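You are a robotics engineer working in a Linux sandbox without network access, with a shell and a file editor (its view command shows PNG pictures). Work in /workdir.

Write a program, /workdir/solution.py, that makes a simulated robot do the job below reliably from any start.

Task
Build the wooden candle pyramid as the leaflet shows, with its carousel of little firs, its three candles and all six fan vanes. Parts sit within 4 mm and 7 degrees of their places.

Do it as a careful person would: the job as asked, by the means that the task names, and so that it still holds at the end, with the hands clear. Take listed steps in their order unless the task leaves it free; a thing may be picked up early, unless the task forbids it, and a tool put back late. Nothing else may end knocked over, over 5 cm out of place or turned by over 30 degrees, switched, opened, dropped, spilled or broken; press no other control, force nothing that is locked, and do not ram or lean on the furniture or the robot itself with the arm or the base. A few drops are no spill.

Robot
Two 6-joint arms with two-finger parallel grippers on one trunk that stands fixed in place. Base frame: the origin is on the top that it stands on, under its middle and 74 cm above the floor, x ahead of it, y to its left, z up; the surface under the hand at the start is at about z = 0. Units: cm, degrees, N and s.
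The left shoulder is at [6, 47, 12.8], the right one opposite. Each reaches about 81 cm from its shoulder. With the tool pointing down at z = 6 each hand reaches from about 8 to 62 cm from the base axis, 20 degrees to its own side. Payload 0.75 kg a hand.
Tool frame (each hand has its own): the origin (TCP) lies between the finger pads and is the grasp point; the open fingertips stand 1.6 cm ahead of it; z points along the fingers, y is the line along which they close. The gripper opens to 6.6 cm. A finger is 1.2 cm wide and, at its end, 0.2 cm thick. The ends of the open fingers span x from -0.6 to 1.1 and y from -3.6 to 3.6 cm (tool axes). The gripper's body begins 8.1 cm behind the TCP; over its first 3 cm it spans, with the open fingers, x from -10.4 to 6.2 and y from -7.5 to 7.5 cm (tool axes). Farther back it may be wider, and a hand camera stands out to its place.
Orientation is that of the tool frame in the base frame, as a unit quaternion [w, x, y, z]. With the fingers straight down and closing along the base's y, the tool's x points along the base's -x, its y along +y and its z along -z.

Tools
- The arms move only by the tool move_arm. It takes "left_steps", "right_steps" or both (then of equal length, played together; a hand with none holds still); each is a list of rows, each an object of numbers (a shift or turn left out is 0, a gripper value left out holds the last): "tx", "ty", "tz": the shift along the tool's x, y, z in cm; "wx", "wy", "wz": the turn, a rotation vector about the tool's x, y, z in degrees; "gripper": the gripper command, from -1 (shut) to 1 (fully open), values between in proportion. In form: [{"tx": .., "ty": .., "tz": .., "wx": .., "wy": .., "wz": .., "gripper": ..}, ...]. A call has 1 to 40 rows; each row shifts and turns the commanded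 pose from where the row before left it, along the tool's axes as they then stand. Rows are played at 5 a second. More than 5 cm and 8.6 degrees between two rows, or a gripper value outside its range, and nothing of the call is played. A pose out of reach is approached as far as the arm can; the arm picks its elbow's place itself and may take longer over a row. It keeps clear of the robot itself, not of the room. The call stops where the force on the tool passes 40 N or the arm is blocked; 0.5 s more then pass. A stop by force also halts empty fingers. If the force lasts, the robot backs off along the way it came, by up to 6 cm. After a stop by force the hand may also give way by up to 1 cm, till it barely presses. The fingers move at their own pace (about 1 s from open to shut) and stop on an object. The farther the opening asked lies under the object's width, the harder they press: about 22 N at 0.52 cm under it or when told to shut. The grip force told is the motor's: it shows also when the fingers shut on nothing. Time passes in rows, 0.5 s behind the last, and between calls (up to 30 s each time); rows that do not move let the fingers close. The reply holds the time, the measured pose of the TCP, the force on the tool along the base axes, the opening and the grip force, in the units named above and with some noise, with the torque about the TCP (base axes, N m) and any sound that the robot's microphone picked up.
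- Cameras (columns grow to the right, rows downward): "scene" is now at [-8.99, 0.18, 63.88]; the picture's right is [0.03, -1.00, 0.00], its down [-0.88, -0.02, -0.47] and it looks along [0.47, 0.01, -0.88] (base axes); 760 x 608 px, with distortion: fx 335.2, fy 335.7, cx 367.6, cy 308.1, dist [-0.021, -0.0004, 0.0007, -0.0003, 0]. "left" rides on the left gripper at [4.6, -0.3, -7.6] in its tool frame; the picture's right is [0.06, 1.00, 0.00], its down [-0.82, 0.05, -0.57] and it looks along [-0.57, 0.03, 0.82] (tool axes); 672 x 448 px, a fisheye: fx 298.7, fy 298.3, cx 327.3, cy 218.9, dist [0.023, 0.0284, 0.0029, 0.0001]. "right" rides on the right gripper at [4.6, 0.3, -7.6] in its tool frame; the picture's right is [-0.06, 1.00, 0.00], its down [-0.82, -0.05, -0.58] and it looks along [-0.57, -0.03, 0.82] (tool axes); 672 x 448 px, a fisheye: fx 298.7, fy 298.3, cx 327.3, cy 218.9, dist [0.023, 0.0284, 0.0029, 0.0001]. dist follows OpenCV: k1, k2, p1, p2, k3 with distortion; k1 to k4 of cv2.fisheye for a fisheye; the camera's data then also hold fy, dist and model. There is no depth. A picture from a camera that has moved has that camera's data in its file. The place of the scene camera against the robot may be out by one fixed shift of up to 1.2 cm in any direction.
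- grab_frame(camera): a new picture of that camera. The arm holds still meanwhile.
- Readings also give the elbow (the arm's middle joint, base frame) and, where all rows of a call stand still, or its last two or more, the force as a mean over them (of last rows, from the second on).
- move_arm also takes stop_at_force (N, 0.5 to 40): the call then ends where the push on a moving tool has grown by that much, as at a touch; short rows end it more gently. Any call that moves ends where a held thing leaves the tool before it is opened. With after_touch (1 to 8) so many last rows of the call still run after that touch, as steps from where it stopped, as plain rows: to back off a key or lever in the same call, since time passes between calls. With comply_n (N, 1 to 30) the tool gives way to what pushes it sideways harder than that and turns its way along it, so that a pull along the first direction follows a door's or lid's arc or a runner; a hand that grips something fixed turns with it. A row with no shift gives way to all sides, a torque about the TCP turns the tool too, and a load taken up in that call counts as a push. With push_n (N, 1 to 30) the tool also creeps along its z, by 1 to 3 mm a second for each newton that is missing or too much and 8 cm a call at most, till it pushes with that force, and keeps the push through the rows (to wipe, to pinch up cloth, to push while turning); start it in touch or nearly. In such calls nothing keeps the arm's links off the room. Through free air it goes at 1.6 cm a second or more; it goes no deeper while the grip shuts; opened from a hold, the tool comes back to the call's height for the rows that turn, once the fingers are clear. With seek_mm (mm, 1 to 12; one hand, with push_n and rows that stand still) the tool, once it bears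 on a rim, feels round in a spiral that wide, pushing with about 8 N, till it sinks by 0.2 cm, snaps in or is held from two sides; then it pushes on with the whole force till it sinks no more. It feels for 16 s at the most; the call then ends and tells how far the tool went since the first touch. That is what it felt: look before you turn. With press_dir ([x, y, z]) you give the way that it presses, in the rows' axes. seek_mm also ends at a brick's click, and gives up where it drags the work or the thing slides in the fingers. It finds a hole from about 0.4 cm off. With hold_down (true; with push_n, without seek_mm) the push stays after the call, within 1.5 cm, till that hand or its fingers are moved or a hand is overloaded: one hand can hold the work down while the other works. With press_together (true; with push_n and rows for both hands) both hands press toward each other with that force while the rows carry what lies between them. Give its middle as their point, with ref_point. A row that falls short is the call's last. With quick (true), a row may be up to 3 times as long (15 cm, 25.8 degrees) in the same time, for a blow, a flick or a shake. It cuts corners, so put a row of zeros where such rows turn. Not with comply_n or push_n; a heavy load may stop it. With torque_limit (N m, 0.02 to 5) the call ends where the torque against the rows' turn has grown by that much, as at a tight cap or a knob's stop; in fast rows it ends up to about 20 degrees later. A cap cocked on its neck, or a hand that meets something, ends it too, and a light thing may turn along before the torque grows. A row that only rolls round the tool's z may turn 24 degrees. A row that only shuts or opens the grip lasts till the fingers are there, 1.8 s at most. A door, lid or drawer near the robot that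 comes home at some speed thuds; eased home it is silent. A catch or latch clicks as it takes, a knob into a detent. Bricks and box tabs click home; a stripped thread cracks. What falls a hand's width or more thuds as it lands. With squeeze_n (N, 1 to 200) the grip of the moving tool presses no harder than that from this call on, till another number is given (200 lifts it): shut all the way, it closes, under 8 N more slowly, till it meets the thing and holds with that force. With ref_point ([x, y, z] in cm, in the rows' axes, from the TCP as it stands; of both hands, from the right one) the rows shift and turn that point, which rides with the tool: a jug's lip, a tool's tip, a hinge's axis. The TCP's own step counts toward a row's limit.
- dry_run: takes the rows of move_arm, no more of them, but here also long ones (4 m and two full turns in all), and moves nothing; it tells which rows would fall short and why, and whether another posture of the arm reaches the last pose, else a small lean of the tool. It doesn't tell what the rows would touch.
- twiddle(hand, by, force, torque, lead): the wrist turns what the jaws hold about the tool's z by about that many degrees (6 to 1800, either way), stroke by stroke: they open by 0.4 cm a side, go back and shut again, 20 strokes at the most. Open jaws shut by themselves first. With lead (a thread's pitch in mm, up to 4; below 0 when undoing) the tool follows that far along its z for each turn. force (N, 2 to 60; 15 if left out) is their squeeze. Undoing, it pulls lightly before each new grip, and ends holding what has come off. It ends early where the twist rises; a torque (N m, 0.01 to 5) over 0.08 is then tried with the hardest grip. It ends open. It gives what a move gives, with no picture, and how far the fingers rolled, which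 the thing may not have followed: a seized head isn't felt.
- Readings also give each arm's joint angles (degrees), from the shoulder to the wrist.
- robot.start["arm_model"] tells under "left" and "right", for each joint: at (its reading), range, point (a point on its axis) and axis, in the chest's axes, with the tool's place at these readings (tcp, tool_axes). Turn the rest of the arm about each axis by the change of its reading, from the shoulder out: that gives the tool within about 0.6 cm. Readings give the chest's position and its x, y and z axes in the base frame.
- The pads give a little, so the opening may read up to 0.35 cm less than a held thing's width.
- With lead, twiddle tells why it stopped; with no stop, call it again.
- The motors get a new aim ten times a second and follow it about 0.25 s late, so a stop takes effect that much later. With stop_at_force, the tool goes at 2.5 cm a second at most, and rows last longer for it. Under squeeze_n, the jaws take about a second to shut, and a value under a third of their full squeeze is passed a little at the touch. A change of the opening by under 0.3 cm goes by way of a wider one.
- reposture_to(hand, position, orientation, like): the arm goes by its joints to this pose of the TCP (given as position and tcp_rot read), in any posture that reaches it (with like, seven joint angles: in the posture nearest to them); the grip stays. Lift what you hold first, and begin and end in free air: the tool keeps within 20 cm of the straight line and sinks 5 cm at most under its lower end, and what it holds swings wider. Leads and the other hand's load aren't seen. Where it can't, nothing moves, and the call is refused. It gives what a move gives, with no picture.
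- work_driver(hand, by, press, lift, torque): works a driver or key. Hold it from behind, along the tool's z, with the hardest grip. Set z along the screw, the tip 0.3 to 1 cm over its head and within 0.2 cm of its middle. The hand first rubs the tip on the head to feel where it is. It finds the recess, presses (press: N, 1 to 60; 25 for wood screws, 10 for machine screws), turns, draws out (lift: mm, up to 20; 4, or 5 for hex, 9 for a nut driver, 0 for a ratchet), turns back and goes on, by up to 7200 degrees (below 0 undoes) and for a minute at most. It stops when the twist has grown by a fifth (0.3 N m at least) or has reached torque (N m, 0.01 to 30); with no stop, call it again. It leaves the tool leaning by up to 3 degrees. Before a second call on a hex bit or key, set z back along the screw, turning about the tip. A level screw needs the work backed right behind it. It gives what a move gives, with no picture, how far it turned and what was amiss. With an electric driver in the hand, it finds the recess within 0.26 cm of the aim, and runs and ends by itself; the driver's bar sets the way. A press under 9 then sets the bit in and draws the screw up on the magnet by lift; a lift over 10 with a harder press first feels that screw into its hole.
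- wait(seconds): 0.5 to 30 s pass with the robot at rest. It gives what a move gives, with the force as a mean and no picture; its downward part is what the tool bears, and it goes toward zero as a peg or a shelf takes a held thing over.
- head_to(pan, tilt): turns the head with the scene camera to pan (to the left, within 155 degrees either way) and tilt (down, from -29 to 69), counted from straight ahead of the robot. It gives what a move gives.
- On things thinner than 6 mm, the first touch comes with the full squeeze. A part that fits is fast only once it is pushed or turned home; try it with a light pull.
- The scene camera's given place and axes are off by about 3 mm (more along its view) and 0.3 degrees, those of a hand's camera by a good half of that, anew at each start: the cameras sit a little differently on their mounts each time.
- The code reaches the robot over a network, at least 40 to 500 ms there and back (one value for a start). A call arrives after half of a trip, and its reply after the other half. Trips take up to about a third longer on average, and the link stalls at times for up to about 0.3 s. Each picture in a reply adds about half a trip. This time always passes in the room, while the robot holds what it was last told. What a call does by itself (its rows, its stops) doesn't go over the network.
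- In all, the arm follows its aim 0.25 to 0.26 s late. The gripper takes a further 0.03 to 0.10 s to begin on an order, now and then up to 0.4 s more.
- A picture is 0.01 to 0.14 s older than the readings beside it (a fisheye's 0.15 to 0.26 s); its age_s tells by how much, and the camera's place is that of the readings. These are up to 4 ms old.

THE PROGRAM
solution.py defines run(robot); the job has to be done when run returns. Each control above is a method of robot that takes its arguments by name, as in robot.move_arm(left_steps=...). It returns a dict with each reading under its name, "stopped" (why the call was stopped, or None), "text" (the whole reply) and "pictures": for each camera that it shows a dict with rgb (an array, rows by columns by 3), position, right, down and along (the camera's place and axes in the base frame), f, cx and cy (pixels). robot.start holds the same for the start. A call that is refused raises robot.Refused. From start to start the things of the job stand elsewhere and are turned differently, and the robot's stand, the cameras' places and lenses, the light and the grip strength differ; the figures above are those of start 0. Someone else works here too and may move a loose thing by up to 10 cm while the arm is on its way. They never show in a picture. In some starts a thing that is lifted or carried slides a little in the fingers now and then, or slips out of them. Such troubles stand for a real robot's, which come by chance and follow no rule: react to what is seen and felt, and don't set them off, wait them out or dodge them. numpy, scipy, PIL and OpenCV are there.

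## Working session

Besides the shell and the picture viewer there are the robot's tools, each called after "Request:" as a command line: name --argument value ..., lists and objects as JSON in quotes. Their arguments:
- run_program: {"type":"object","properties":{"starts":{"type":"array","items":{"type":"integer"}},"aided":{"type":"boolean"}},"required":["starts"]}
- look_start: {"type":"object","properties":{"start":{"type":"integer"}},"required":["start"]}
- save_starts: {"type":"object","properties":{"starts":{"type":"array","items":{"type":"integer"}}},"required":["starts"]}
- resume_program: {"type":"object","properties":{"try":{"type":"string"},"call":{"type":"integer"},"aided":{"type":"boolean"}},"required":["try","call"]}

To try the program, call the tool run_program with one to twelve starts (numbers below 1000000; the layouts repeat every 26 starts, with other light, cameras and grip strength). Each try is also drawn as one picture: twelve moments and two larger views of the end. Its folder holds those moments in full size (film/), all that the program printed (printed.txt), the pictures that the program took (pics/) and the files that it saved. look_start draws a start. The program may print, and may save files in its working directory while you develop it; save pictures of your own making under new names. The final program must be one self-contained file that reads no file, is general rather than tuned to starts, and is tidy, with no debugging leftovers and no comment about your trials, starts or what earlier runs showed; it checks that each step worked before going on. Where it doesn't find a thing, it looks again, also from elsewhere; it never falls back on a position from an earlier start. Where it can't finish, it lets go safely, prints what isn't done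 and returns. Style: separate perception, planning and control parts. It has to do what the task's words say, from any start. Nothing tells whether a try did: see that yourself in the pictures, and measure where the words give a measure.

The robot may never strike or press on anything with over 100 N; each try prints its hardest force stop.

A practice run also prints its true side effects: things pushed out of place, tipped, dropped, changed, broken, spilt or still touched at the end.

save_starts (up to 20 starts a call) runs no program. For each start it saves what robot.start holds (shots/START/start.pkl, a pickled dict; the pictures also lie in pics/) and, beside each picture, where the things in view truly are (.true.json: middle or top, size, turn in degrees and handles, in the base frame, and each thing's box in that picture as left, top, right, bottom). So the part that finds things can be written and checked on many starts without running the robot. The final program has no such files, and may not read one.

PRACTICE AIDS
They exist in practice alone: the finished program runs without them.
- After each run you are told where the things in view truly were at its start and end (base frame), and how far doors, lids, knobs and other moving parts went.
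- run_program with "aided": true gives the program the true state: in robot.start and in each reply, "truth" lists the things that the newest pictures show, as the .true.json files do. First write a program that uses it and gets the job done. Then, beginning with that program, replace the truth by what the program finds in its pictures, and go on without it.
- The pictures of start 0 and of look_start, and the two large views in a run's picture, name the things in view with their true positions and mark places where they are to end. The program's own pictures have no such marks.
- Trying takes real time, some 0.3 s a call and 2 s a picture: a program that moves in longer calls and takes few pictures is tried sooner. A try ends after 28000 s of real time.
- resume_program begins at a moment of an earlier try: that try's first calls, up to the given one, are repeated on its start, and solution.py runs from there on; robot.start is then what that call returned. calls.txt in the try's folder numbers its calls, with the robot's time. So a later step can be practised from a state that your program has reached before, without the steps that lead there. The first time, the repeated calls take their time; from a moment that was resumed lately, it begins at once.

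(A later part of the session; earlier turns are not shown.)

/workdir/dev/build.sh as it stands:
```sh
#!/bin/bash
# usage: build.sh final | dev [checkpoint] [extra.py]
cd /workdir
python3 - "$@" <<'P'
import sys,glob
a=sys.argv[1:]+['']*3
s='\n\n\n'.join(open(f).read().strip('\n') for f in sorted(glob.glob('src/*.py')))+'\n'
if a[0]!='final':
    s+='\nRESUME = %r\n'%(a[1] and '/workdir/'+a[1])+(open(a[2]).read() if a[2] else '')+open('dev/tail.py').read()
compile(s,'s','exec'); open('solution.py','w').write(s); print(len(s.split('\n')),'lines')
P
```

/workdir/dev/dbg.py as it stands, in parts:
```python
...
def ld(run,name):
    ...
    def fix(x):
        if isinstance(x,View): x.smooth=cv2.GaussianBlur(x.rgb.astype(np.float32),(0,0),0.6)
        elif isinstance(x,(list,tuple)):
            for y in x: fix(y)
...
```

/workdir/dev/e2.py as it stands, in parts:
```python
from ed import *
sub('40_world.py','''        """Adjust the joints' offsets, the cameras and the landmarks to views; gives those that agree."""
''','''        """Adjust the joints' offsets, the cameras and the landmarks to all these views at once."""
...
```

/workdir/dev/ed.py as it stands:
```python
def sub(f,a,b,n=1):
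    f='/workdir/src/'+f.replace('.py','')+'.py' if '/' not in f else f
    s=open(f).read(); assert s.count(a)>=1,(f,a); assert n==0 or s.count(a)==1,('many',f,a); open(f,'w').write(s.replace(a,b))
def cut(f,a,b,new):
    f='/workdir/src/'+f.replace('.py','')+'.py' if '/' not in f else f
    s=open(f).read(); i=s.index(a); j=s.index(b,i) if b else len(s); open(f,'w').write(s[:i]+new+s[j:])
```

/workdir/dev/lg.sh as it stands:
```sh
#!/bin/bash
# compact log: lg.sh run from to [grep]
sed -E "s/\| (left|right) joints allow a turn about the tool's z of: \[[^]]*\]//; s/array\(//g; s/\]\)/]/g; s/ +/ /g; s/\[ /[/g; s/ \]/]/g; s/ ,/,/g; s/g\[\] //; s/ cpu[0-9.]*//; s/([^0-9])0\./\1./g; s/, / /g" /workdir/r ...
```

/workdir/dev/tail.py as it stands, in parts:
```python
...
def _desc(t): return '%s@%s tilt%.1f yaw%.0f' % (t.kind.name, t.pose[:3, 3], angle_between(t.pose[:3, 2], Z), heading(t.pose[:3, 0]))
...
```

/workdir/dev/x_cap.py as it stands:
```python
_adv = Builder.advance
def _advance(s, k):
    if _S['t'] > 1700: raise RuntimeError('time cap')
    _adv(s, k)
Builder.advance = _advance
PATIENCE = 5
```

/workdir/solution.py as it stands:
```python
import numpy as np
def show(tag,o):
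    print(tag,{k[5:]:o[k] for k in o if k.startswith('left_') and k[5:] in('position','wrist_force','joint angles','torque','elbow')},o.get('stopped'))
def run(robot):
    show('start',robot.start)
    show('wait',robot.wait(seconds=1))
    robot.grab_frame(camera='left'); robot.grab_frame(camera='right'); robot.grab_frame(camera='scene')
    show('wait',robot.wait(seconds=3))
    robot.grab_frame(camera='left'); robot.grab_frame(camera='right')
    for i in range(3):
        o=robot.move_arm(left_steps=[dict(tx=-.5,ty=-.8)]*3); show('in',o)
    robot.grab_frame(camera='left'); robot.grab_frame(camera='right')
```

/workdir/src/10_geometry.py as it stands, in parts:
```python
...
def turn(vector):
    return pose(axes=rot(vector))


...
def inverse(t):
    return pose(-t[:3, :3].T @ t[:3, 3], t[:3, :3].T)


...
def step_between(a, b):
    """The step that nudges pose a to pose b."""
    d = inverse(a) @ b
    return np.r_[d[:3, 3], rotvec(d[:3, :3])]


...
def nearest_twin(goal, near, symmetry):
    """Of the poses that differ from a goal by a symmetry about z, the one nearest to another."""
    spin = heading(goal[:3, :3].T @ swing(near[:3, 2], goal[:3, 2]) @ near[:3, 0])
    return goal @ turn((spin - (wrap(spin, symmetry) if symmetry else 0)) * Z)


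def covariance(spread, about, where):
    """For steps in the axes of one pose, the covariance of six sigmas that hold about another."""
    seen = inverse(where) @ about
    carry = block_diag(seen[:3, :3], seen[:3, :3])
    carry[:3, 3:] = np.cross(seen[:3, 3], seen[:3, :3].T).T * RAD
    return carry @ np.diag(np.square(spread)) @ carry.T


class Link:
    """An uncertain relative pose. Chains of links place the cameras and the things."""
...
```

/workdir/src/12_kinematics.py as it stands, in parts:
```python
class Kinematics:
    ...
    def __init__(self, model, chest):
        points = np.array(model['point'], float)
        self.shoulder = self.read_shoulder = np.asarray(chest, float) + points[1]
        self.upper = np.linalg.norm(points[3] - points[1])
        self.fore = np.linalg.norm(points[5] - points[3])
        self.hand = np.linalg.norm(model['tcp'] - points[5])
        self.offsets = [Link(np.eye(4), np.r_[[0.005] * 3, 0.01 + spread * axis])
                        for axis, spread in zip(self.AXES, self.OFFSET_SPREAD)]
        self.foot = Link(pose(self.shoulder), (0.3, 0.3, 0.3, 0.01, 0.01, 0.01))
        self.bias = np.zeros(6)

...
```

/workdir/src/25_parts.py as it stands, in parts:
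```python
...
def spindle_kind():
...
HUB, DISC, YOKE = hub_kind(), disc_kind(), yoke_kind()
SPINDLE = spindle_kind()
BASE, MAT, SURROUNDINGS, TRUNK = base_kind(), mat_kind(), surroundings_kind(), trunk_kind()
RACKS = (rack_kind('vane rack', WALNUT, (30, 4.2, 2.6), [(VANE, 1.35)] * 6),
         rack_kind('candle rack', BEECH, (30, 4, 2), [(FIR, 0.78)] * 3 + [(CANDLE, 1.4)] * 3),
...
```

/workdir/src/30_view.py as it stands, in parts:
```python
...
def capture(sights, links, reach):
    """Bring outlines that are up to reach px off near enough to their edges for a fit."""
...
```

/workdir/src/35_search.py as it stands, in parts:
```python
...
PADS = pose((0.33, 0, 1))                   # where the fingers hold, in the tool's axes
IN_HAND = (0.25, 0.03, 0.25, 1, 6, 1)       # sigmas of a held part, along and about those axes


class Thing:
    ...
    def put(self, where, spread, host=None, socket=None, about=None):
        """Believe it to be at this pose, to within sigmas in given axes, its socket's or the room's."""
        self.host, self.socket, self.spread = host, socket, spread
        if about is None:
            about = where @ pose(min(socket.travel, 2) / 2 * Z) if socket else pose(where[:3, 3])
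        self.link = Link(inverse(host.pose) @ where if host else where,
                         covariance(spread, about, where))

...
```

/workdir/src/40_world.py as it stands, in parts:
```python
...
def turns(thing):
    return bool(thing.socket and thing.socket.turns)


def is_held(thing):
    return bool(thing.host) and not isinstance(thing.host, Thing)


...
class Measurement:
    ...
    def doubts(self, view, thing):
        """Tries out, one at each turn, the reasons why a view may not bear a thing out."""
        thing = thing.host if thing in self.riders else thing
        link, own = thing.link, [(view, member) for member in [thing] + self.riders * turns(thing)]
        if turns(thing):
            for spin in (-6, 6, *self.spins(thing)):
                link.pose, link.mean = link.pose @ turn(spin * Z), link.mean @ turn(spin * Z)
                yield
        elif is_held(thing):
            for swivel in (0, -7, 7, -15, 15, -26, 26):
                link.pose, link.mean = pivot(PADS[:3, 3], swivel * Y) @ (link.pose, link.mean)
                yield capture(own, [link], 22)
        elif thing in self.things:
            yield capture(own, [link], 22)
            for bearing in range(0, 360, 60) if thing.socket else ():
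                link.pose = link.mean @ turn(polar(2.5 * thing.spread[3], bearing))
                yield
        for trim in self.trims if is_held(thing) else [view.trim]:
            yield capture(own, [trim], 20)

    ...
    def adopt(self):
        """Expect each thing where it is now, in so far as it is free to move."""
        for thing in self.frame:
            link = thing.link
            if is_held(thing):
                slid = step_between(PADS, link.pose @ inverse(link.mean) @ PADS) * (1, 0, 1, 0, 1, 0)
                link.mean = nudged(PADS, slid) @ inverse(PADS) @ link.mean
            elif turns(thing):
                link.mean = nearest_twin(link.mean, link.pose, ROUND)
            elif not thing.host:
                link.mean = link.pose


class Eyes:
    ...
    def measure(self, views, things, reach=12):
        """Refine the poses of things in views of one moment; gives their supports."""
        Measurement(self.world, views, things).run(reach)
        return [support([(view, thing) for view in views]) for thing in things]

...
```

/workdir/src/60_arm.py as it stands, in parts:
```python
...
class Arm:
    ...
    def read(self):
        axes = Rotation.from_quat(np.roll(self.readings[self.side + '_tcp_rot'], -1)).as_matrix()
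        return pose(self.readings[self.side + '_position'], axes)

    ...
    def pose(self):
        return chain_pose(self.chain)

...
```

```bash
cd /workdir/dev; ./lg.sh 021_start302 219 277 | grep -vE " miss |rel [123] " | sed -E 's/trims.*TRUE/TRUE/' | cut -c1-250 | head -60; ./lg.sh 021_start306 0 9999 | grep -B12 -A1 "SETBACK" | cut -c1-220
```

```text
[219 557s] measure ['pillar@[30.96 11.35 .74] tilt.2 yaw50 .61'] TRUE [30.6 11.2 6.8] tilt0 yaw-128.0 z[.7 12.8] est[30.99 11.34 6.79]
[219 557s] FITTED pillar [-. -. .02 .21 .09 -.] TRUE [30.6 11.2 6.8] tilt0 yaw-128.0 z[.7 12.8] est[30.99 11.34 6.79]
[219 557s] ===== yoke 1 0
[219 557s] plan yoke@[42.04 -23.36 .02] tilt.1 yaw22 right w2.80 cost 1.36 to [34.26 5.62 11.5] q [[50. 32. 100. -50. 51. 111.] [60. 36. 67. 10. 39. -16.]]
[220 565s] mv l n20 F[2.7 -.1 2.3] w2.38 gf.0 at [24.7 43.22 27.89]
[221 570s] mv r n21 g[.76] F[2.3 5.6 -1.6] w5.80 gf.0 at [39.55 -22. 6.35]
[222 570s] measure ['yoke@[42.31 -23.6 .03] tilt.3 yaw22 .76'] TRUE [43.3 -22.9 1.4] tilt0 yaw-68.0 z[.0 2.8] est[43.84 -22.98 1.45]
[222 570s] measure ['yoke@[42.34 -23.61 .03] tilt.4 yaw22 .76'] TRUE [43.3 -22.9 1.4] tilt0 yaw-68.0 z[.0 2.8] est[43.86 -22.99 1.45]
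[222 570s] confirm True yoke@[42.34 -23.61 .03] tilt.4 yaw22 moved .39
[222 570s] plan yoke@[42.34 -23.61 .03] tilt.4 yaw22 right w2.80 cost .95 to [34.26 5.62 11.5] q [[49. 32. 100. -50. 51. 111.] [60. 36. 67. 10. 39. -16.]]
[223 573s] mv r n3 g[.18] F[-.4 .7 2.1] w3.89 gf.0 at [40.37 -22.65 5.51]
[224 574s] mv r n5 F[-.2 .3 3.6] w3.92 gf.6 at [42.08 -23.58 3.25]
[225 576s] mv r n1 g[-1.0] F[-1.1 .3 5.6] w2.66 gf33.1 at [42.14 -23.66 3.22]
[226 577s] mv r n3 F[-1.0 -1.0 -3.4] w2.66 gf33.0 at [42.07 -23.71 4.51]
[227 577s] measure ['yoke@[42.33 -23.74 1.43] tilt.3 yaw22 .76'] TRUE [43.3 -23.0 2.7] tilt0 yaw-68.0 z[1.3 4.2] est[43.87 -23.11 2.84]
[227 577s] hold w2.66 moved in hand [.06 .11 -.05 .2 .09 .3]
[227 577s] delivery yoke@[42.33 -23.74 1.43] tilt.3 yaw22 right w2.78 cost .64 to [34.26 5.62 11.5] q [[60. 36. 67. 10. 39. -16.]]
[227 577s] CARRY x3 lofty 2.5 2 [3. 3.]
[228 585s] mv r n32 F[5.0 8.4 .6] w2.59 gf32.6 at [34.33 5.24 22.23]
[229 590s] mv l n18 g[1.0] F[.2 -1.1 2.0] w6.59 gf.0 at [22.6 11.31 24.13]
[229 590s] watch 2 [22.6 11.31 24.13]
[231 590s] measure ['yoke@[34.39 5.29 19.07] tilt2.1 yaw121 .29' 'base@[34.03 5.72 .] tilt.0 yaw60 .48' 'pillar@[30.75 11.46 .78] tilt.7 yaw50 .74' 'pillar@[30.7 .01 .71] tilt.5 yaw-50 .80' 'pillar@[40.63 5.68 .87] tilt.4 yaw71 .78' 'spindle@[34.04 5
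[231 590s] hold w2.48 moved in hand [-.08 .21 -.02 .96 -.81 .79]
[232 598s] mv r n4 F[-1.6 -2.0 1.0] w2.48 gf32.9 at [34.25 5.24 21.26]
[233 600s] mv r n5 F[2.0 .5 2.3] w2.48 gf33.1 at [34.2 5.41 21.64]
[233 600s] settled [-.05 -.03 -.06]
[234 602s] mv r n5 F[3.3 4.1 9.1] w2.48 gf33.0 at [34.35 5.64 21.12]
[235 606s] mv r n14 F[-2.0 -6.2 3.1] w2.48 gf32.6 at [34.24 5.38 21.14]
[235 606s] stirred [-.11 -.26 .02]
[235 606s] pushed [-.24 -.05 6.45 -.99 -.54 -.04] r n14 F[-2.0 -6.2 3.1] w2.48 gf32
[237 606s] measure ['yoke@[34.14 5.69 17.94] tilt1.4 yaw120 .29' 'base@[33.93 5.71 .] tilt.0 yaw60 .46' 'pillar@[30.65 11.45 .82] tilt.8 yaw50 .73' 'pillar@[30.61 .01 .7] tilt.6 yaw-50 .81' 'pillar@[40.53 5.67 .95] tilt.5 yaw71 .71' 'spindle@[33.94 5
[237 606s] hold w2.48 moved in hand [.12 -.1 -.06 .19 -.8 .34]
[238 614s] mv r n1 F[.1 -.4 -3.5] w2.48 gf32.9 at [34.08 5.36 21.45]
[240 614s] measure ['yoke@[33.93 5.37 18.15] tilt2.0 yaw120 .26' 'base@[34.02 5.74 .] tilt.0 yaw60 .54' 'pillar@[30.75 11.48 .79] tilt.5 yaw50 .74' 'pillar@[30.69 .03 .75] tilt.3 yaw-50 .83' 'pillar@[40.62 5.72 .84] tilt.7 yaw71 .79' 'spindle@[34.02 
[240 614s] hold w2.48 moved in hand [-.18 .17 .11 2.2 2. -.17]
[241 624s] mv r n5 F[.3 .4 1.8] w2.48 gf32.6 at [33.95 5.55 21.84]
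[242 625s] mv r n4 F[1.1 .9 2.8] w2.48 gf33.2 at [34.12 5.54 21.56]
[243 627s] mv r n4 F[-.8 -1.1 1.2] w2.48 gf32.7 at [34.09 5.61 21.49]
[243 627s] settled [-.08 -.05 .]
[244 629s] mv r n5 F[-.5 -1.0 .9] w2.48 gf33.1 at [33.91 5.57 20.11]
[244 629s] pushed [.02 .14 5.47 -.02 .02 .12] r n5 F[-.5 -1.0 .9] w2.48 gf33.
[246 629s] measure ['yoke@[33.97 5.77 16.85] tilt1.6 yaw122 .30' 'base@[34.01 5.72 .] tilt.0 yaw60 .57' 'pillar@[30.77 11.46 .81] tilt.9 yaw50 .71' 'pillar@[30.68 .02 .74] tilt.1 yaw-51 .83' 'pillar@[40.59 5.69 .89] tilt.5 yaw71 .64' 'spindle@[34.03 
[246 629s] hold w2.48 moved in hand [.06 -.05 -.03 -1.46 -1.47 2.03]
[247 641s] mv r n7 F[.3 .8 1.8] w2.48 gf33.3 at [34.01 5.63 16.52]
[247 641s] settled [.05 . -.09]
[249 641s] measure ['yoke@[33.94 5.86 13.46] tilt1.5 yaw122 .28' 'base@[33.92 5.74 .] tilt.0 yaw60 .72' 'pillar@[30.65 11.47 .73] tilt1.1 yaw50 .49' 'pillar@[30.6 .03 .7] tilt.6 yaw-50 .78' 'pillar@[40.51 5.73 .86] tilt.4 yaw71 .68' 'spindle@[33.92 5
[249 641s] hold w2.48 moved in hand [.16 -.17 -.07 1.31 -.49 1.17]
[250 654s] mv r n4 F[1.3 .1 1.8] w2.48 gf32.2 at [33.84 5.41 16.51]
[250 654s] settled [-.05 . -.]
[251 656s] mv r n5 F[.2 1.1 5.0] w2.48 gf33.0 at [33.78 5.57 15.81]
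[252 659s] mv r n14 F[-2.1 -4.8 2.3] w2.48 gf32.7 at [33.79 5.59 15.77]
[252 659s] stirred [.02 .02 -.04]
[252 659s] pushed [.19 -.13 1.02 -.91 -.41 .23] r n14 F[-2.1 -4.8 2.3] w2.48 gf32
[254 659s] measure ['yoke@[33.87 5.77 12.82] tilt6.7 yaw120 .27' 'base@[34.05 5.7 .] tilt.0 yaw60 .73' 'pillar@[30.75 11.41 .71] tilt.7 yaw51 .43' 'pillar@[30.75 -.03 .81] tilt.8 yaw-50 .75' 'pillar@[40.63 5.74 .81] tilt.1 yaw71 .66' 'spindle@[34.07 
[254 659s] hold w2.48 moved in hand [-.15 .21 .38 6.48 4.44 .32]
[255 672s] mv r n1 F[2.1 2.3 -6.9] w2.48 gf33.3 at [33.69 5.47 15.72]
[257 672s] measure ['yoke@[33.78 5.66 12.86] tilt6.2 yaw121 .26' 'base@[34.02 5.72 .] tilt.0 yaw60 .75' 'pillar@[30.72 11.44 .69] tilt.6 yaw50 .45' 'pillar@[30.72 -.01 .77] tilt.2 yaw-50 .74' 'pillar@[40.61 5.75 .76] tilt.4 yaw71 .66' 'spindle@[34.05
[257 672s] hold w2.48 moved in hand [.09 -.16 -.02 -1. -.33 .39]
[258 684s] mv r n1 F[.5 1.0 -3.5] w2.48 gf33.0 at [33.52 5.45 17.]
[260 684s] measure ['yoke@[33.65 5.8 14.08] tilt5.5 yaw121 .27' 'base@[34.02 5.68 .] tilt.0 yaw60 .70' 'pillar@[30.76 11.41 .75] tilt.4 yaw50 .50' 'pillar@[30.69 -.03 .78] tilt.5 yaw-50 .77' 'pillar@[40.61 5.69 .79] tilt.4 yaw71 .64' 'spindle@[34.05 
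[424 940s] confirm True vane@[23.94 8.61 .19] tilt32.9 yaw-94 moved .07
[424 940s] plan vane@[23.94 8.61 .19] tilt32.9 yaw-94 left w.45 cost 3.57 to [40.91 8.25 17.16] q [[-67. 48. 65. 5. 86. 26.] [-46. 42. 40. -5. 94. -135.]]
[425 942s] mv l n3 g[-.53] F[3.6 -7.9 -1.0] w1.57 gf.1 at [25.26 6.36 5.85]
[425 942s] miss [-.13 .08 -.04] dq [-.04 -.17 .4 -.17 -.13 -.05]
[426 944s] mv l n5 F[1.3 -3.7 -.5] w1.57 gf.1 at [24.96 7.56 2.81]
[426 944s] miss [.03 -.14 .16] dq [-.1 .11 -.54 .15 .4 -.12]
[427 945s] mv l n2 F[-1.1 5.4 .1] w1.57 gf.1 at [25.16 7.48 3.17]
[427 945s] miss [-.16 -.06 -.2] dq [-.1 .06 .26 -.28 -.41 .19]
[428 946s] mv l n1 g[-1.0] F[-3.0 3.7 8.6] w.59 gf22.1 at [24.91 7.41 3.35]
[429 948s] mv l n3 g[-.49] F[.4 -1.9 -.5] w1.67 gf.1 at [24.87 7.36 3.39]
[430 950s] mv l n4 F[-1.9 6.7 -.4] w1.67 gf.0 at [25.03 6.08 7.24]
[430 950s] miss [-. -.04 -.08] dq [.03 .21 -.2 -.11 .1 -.15]
[430 950s] SETBACK the fingers missed the vane | l n4 F[-1.9 6.7 -.4] w1.67 gf.0 
[431 955s] mv l n24 F[2.1 -.5 2.4] w1.67 gf.0 at [24.85 43.09 27.62]
```

```bash
cd /workdir/dev; ./lg.sh 021_start302 229 277 'measure' | sed -E "s/' 'base.*TRUE/ TRUE/" | cut -c1-200; cat >> dbg.py <<'E'
E
python3 - <<'E'
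import re
s=open('/workdir/dev/dbg.py').read()
if 'read_shoulder' not in s:
    s=s.replace("    fix(o)\n","""    fix(o)
    for x in (o if isinstance(o,tuple) else (o,)):
        for a in getattr(x,'arms',()):
            if not hasattr(a.kin,'read_shoulder'):
                k=a.kin; k.read_shoulder=k.shoulder; k.shoulder=k.shoulder+k.foot.pose[:3,3]; k.foot=Link(pose(k.shoulder),(.3,.3,.3,.01,.01,.01))
""",1)
    open('/workdir/dev/dbg.py','w').write(s)
E
python3 dbg.py 021_start302 227 231 size=560 cols=3
```

```text
[231 590s] measure ['yoke@[34.39 5.29 19.07] tilt2.1 yaw121 .29 TRUE [32.9 6.1 20.4] tilt0 yaw44.0 z[19.0 21.9] est[33.58 6.72 20.49]
[237 606s] measure ['yoke@[34.14 5.69 17.94] tilt1.4 yaw120 .29 TRUE [32.6 6.4 19.2] tilt3 yaw43.0 z[17.5 21.0] est[33.32 7.08 19.39]
[240 614s] measure ['yoke@[33.93 5.37 18.15] tilt2.0 yaw120 .26 TRUE [32.5 6.3 19.5] tilt2 yaw43.0 z[17.8 21.2] est[33.13 6.85 19.53]
[246 629s] measure ['yoke@[33.97 5.77 16.85] tilt1.6 yaw122 .30 TRUE [32.4 6.5 18.0] tilt3 yaw43.0 z[16.2 19.9] est[33.09 7.13 18.3]
[249 641s] measure ['yoke@[33.94 5.86 13.46] tilt1.5 yaw122 .28 TRUE [32.4 6.6 14.8] tilt3 yaw41.0 z[13.0 16.6] est[33.11 7.26 14.91]
[254 659s] measure ['yoke@[33.87 5.77 12.82] tilt6.7 yaw120 .27 TRUE [32.4 6.7 13.8] tilt5 yaw41.0 z[11.7 15.8] est[33.1 7.35 14.1]
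[257 672s] measure ['yoke@[33.78 5.66 12.86] tilt6.2 yaw121 .26 TRUE [32.2 6.5 13.9] tilt5 yaw41.0 z[11.9 15.8] est[32.99 7.22 14.14]
[260 684s] measure ['yoke@[33.65 5.8 14.08] tilt5.5 yaw121 .27 TRUE [32.1 6.5 15.1] tilt4 yaw41.0 z[13.3 17.0] est[32.83 7.34 15.38]
[264 700s] measure ['yoke@[34.16 5.88 13.4] tilt1.2 yaw119 .26 TRUE [32.5 6.3 14.5] tilt4 yaw40.0 z[12.5 16.6] est[33.33 7.33 14.79]
[270 719s] measure ['yoke@[33.92 5.91 12.86] tilt5.1 yaw122 .25 TRUE [32.4 6.3 13.9] tilt3 yaw42.0 z[12.1 15.8] est[33.08 7.44 14.17]
227 [0.76]
231 [0.29 0.48 0.74 0.8  0.78 0.85]
```

View /tmp/a.png

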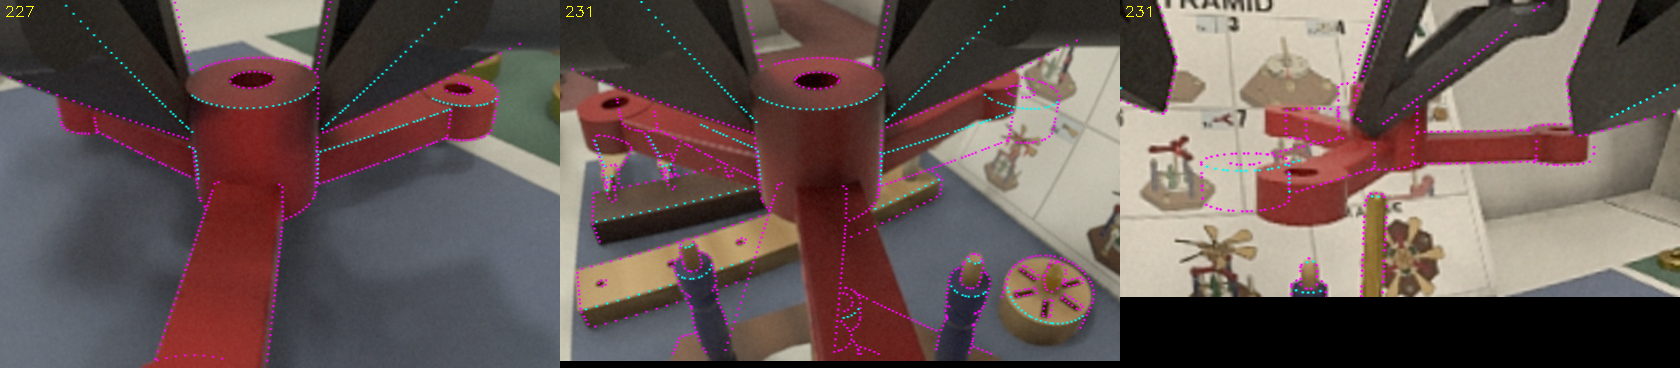

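```bash
cd /workdir/dev; grep -n "class Link" -A22 ../src/10_geometry.py; grep -n "def covariance" -A10 ../src/10_geometry.py; cat > e.py <<'E'
from ed import *
sub('25_parts','''SPINDLE = spindle_kind()
''','''SPINDLE = spindle_kind()
WHEELS = (DISC, YOKE, HUB)      # held by something round, they may roll between the pads
''')
sub('35_search','''IN_HAND = (0.25, 0.03, 0.25, 1, 6, 1)       # sigmas of a held part, along and about those axes
''','''IN_HAND = (0.25, 0.03, 0.25, 1, 6, 1)       # sigmas of a held part, along and about those axes
ROLLING = np.diag([0, 0, 0, 0, 0, 3]) ** 2  # what a held wheel adds to that, in its own axes
''')
sub('35_search','''        self.link = Link(inverse(host.pose) @ where if host else where,
                         covariance(spread, about, where))''','''        self.rolls = spread is IN_HAND and self.kind in WHEELS
        self.link = Link(inverse(host.pose) @ where if host else where,
                         covariance(spread, about, where) + self.rolls * ROLLING)''')
sub('40_world','''                yield capture(own, [link], 22)
        elif thing in self.things:''','''                yield capture(own, [link], 22)
            for spin in (-8, 8, -16, 16, -25, 25, -35, 35) if thing.rolls else ():
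                link.pose, link.mean = link.pose @ turn(spin * Z), link.mean @ turn(spin * Z)
                yield capture(own, [link], 14)
        elif thing in self.things:''')
sub('40_world','''            if is_held(thing):
                slid =''','''            if turns(thing) or thing.rolls:
                link.mean = nearest_twin(link.mean, link.pose, ROUND)
            if is_held(thing):
                slid =''')
sub('40_world','''            elif turns(thing):
                link.mean = nearest_twin(link.mean, link.pose, ROUND)
            elif not''','''            elif not''')
sub('/workdir/dev/dbg.py',"        for a in getattr(x,'arms',()):","""        for t in getattr(getattr(x,'world',None),'things',()):
            if not hasattr(t,'rolls'):
                t.rolls=is_held(t) and t.kind in WHEELS; t.link.info=np.linalg.inv(np.linalg.inv(t.link.info)+t.rolls*ROLLING)
        for a in getattr(x,'arms',()):""")
E
python3 e.py; cat > t71.py <<'E'
from dbg import *
for run in sys.argv[1:]:
  for f in sorted(glob.glob(f'/workdir/runs/{run}/dbg/*measure*')):
    n=f.split('/')[-1][:4]
    if not 50<int(n)<400: continue
    E,vs,ts,a=ld(run,n+'_measure')
    if not ts[0].rolls: continue
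    b=ts[0].link.pose; t0=time.time(); r=E.measure(vs,ts,*a)
    print(run[-3:],n,load._desc(ts[0]),'%.2f'%r[0],step_between(b,ts[0].link.pose),'%.1fs'%(time.time()-t0))
E
python3 t71.py 021_start302 021_start304; ./lg.sh 021_start304 50 400 "measure \['(disc|yoke|hub)" | cut -c1-80
```

```text
105:class Link:
106-    """An uncertain relative pose. Chains of links place the cameras and the things."""
107-
108-    def __init__(self, value, spread=None):
109-        self.pose = self.mean = value
110-        self.info = None
111-        if spread is not None:
112-            self.expect(value, spread)
113-
114-    def expect(self, value, spread):
115-        """Start from this pose, believed to within spread (six sigmas or a covariance)."""
116-        spread = np.asarray(spread, float)
117-        self.pose = self.mean = value
118-        self.info = np.diag(spread ** -2.0) if spread.ndim == 1 else np.linalg.inv(spread)
119-
120-
121-def chain_pose(chain):
122-    result = np.eye(4)
123-    for link in chain:
124-        result = result @ link.pose
125-    return result
97:def covariance(spread, about, where):
98-    """For steps in the axes of one pose, the covariance of six sigmas that hold about another."""
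99-    seen = inverse(where) @ about
100-    carry = block_diag(seen[:3, :3], seen[:3, :3])
101-    carry[:3, 3:] = np.cross(seen[:3, 3], seen[:3, :3].T).T * RAD
102-    return carry @ np.diag(np.square(spread)) @ carry.T
103-
104-
105-class Link:
106-    """An uncertain relative pose. Chains of links place the cameras and the things."""
107-
302 0059 disc@[ 15.52 -18.12   1.54] tilt0.8 yaw58 0.50 [-0.11  0.04  0.13  0.34  0.11  0.07] 0.9s
302 0064 disc@[33.88  5.67 18.51] tilt0.7 yaw-60 0.58 [-0.   -0.02 -0.04 -0.25  0.16 -0.18] 2.6s
302 0071 disc@[34.25  5.76  3.43] tilt0.1 yaw-60 0.65 [-0.01 -0.04  0.   -0.8   0.27  0.08] 0.3s
302 0227 yoke@[ 42.33 -23.74   1.44] tilt0.3 yaw22 0.76 [ 0.06  0.11 -0.05  0.19  0.07  0.31] 0.1s
302 0231 yoke@[34.31  5.17 19.05] tilt0.5 yaw134 0.73 [-0.1   0.19 -0.02  0.08 -0.29 13.85] 3.3s
302 0237 yoke@[34.05  5.44 17.88] tilt2.7 yaw133 0.71 [-0.02 -0.03 -0.   -0.85  0.56 13.25] 4.0s
302 0240 yoke@[33.94  5.35 18.14] tilt2.1 yaw133 0.72 [-0.13  0.08  0.06 -0.92  1.43 12.9 ] 4.0s
302 0246 yoke@[33.87  5.63 16.81] tilt3.7 yaw133 0.71 [ 0.05 -0.09 -0.05 -3.15 -0.24 13.07] 5.9s
302 0249 yoke@[33.89  5.65 13.46] tilt2.8 yaw131 0.73 [-0.02 -0.05 -0.02 -1.75  1.04 11.26] 12.6s
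302 0254 yoke@[33.79  5.59 12.57] tilt5.0 yaw131 0.73 [-0.3   0.29  0.12  2.13  5.04 11.53] 4.6s
302 0257 yoke@[33.77  5.41 12.43] tilt5.6 yaw130 0.54 [ 0.03 -0.28 -0.45 -4.15  1.69 10.  ] 6.4s
302 0260 yoke@[33.58  5.5  13.87] tilt4.2 yaw131 0.72 [-0.18  0.17 -0.27 -4.82  0.7  10.68] 3.6s
302 0264 yoke@[34.    5.38 13.12] tilt3.5 yaw130 0.56 [-0.12  0.06 -0.35 -2.35  1.47  9.91] 6.4s
302 0270 yoke@[33.93  5.27 12.63] tilt3.5 yaw132 0.60 [-0.44  0.42 -0.11  2.06  3.86 12.9 ] 6.9s
302 0279 yoke@[ 12.11 -15.46   1.04] tilt2.2 yaw-100 0.27 [ 0.23  0.15 -0.52  1.42  1.31 11.36] 1.4s
302 0293 yoke@[ 12.96 -14.63   1.59] tilt0.3 yaw-100 0.81 [-0.03  0.01  0.11  0.09 -0.41  0.23] 0.1s
302 0297 yoke@[33.85  6.17 19.21] tilt0.9 yaw-118 0.69 [-0.    0.    0.01 -0.13 -0.02  0.02] 6.3s
302 0300 yoke@[33.28  5.09 18.47] tilt0.3 yaw-120 0.69 [ 0.   -0.   -0.    0.01  0.02  0.05] 1.2s
302 0306 yoke@[33.46  5.21 17.18] tilt0.2 yaw-120 0.70 [-0.   -0.    0.   -0.01 -0.02  0.06] 1.2s
302 0309 yoke@[33.83  5.52 13.32] tilt0.5 yaw-120 0.74 [-0.    0.   -0.    0.02 -0.01  0.04] 4.3s
302 0315 yoke@[33.89  5.31 11.55] tilt0.3 yaw-120 0.68 [-0.02 -0.    0.   -0.23  0.75  0.43] 4.1s
302 0398 hub@[50.66  7.76  1.31] tilt0.3 yaw38 0.79 [-0.04  0.06  0.13 -0.38  0.3   0.27] 0.1s
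304 0058 disc@[ 19.76 -23.69   1.59] tilt0.1 yaw20 0.70 [-0.02  0.01  0.12 -0.1   0.13  0.1 ] 0.1s
304 0062 disc@[30.91  5.18 18.3 ] tilt1.1 yaw60 0.70 [-0.03  0.02 -0.    0.14  0.23 -0.21] 0.3s
304 0069 disc@[30.99  5.26  3.43] tilt0.6 yaw61 0.78 [ 0.01 -0.   -0.   -0.   -0.02  0.17] 0.3s
304 0229 yoke@[ 49.2  -24.93   1.26] tilt0.5 yaw51 0.69 [-0.16 -0.02 -0.03 -0.12  0.25 -6.31] 1.0s
304 0233 yoke@[30.71  5.09 18.66] tilt6.5 yaw55 0.75 [-0.14  0.07  0.04  0.98 -6.67 -3.68] 8.6s
304 0236 yoke@[31.19  5.14 18.13] tilt0.4 yaw58 0.76 [-0.01 -0.01  0.    0.01  0.01 -0.14] 0.6s
304 0241 yoke@[31.03  5.24 17.08] tilt0.0 yaw58 0.77 [ 0.    0.   -0.   -0.07 -0.04 -0.09] 0.6s
304 0244 yoke@[31.17  5.27 13.19] tilt0.1 yaw58 0.77 [-0.   -0.    0.    0.01  0.01 -0.01] 4.0s
304 0249 yoke@[31.19  5.46 11.54] tilt0.5 yaw58 0.72 [-0.03  0.    0.01 -0.11  0.9  -0.44] 4.1s
304 0339 hub@[48.23  0.3   1.26] tilt0.5 yaw41 0.79 [-0.07 -0.04  0.05  0.16 -0.22 -0.14] 0.1s
304 0343 hub@[30.87  5.16 19.42] tilt0.7 yaw30 0.79 [-0.01 -0.   -0.    0.01  0.1   0.04] 0.3s
304 0348 hub@[31.16  5.14 18.39] tilt0.3 yaw30 0.79 [-0.   -0.    0.   -0.02 -0.   -0.01] 0.3s
304 0352 hub@[31.11  5.35 16.03] tilt0.7 yaw30 0.78 [-0.   -0.    0.    0.01 -0.02 -0.  ] 0.3s
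[53 151s] measure ['disc@[19.72 -23.76 .] tilt.3 yaw20 .75'] trims [[.01 -.01 .0
[53 151s] measure ['disc@[19.7 -23.75 .] tilt.3 yaw20 .75'] trims [[.01 -. .01 .
[58 158s] measure ['disc@[19.76 -23.69 1.6] tilt.1 yaw20 .70'] trims [[. -. . -.
[62 170s] measure ['disc@[30.91 5.18 18.3] tilt1.1 yaw60 .70' 'spindle@[30.99 5.
[69 182s] measure ['disc@[30.99 5.26 3.43] tilt.6 yaw61 .78' 'spindle@[31.06 5.2
[73 186s] measure ['disc@[31.09 5.23 3.43] tilt.3 yaw61 .86'] trims [[.07 -.03 .
[224 535s] measure ['yoke@[49.38 -24.88 .01] tilt.1 yaw57 .82'] trims [[-.05 -. 
[224 535s] measure ['yoke@[49.38 -24.88 .] tilt.2 yaw57 .82'] trims [[-.05 . -.0
[229 541s] measure ['yoke@[49.28 -24.88 1.23] tilt7.2 yaw55 .32'] trims [[. . -.
[233 552s] measure ['yoke@[30.71 5.1 18.66] tilt6.5 yaw55 .75' 'base@[31.09 5.23
[236 560s] measure ['yoke@[31.19 5.14 18.13] tilt.3 yaw58 .76' 'base@[31.11 5.19
[241 566s] measure ['yoke@[31.03 5.24 17.08] tilt.0 yaw58 .77' 'base@[31.12 5.18
[244 569s] measure ['yoke@[31.17 5.27 13.19] tilt.2 yaw58 .77' 'base@[31.08 5.19
[249 578s] measure ['yoke@[31.19 5.46 11.54] tilt.5 yaw58 .72' 'base@[31.1 5.3 .
[253 585s] measure ['yoke@[31.1 5.25 11.53] tilt.1 yaw58 .78'] trims [[-.02 -.01
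[333 729s] measure ['hub@[48.38 .35 -.] tilt.0 yaw42 .84'] trims [[-.03 -. -.04 
[333 729s] measure ['hub@[48.38 .36 -.01] tilt.0 yaw42 .84'] trims [[-.03 -. -.0
[339 737s] measure ['hub@[48.23 .3 1.26] tilt.5 yaw41 .79'] trims [[. -. . . -. 
[343 747s] measure ['hub@[30.87 5.16 19.42] tilt.7 yaw30 .79' 'spindle@[31.08 5.
[348 753s] measure ['hub@[31.16 5.15 18.39] tilt.3 yaw30 .79' 'spindle@[31.09 5.
[352 756s] measure ['hub@[31.11 5.35 16.03] tilt.7 yaw30 .78' 'spindle@[31.03 5.
[356 761s] measure ['hub@[31.1 5.1 16.02] tilt.1 yaw30 .81'] trims [[.02 -.02 -.
```

```bash
cd /workdir; dev/build.sh dev "" dev/x_cap.py
```

```text
2806 lines
```

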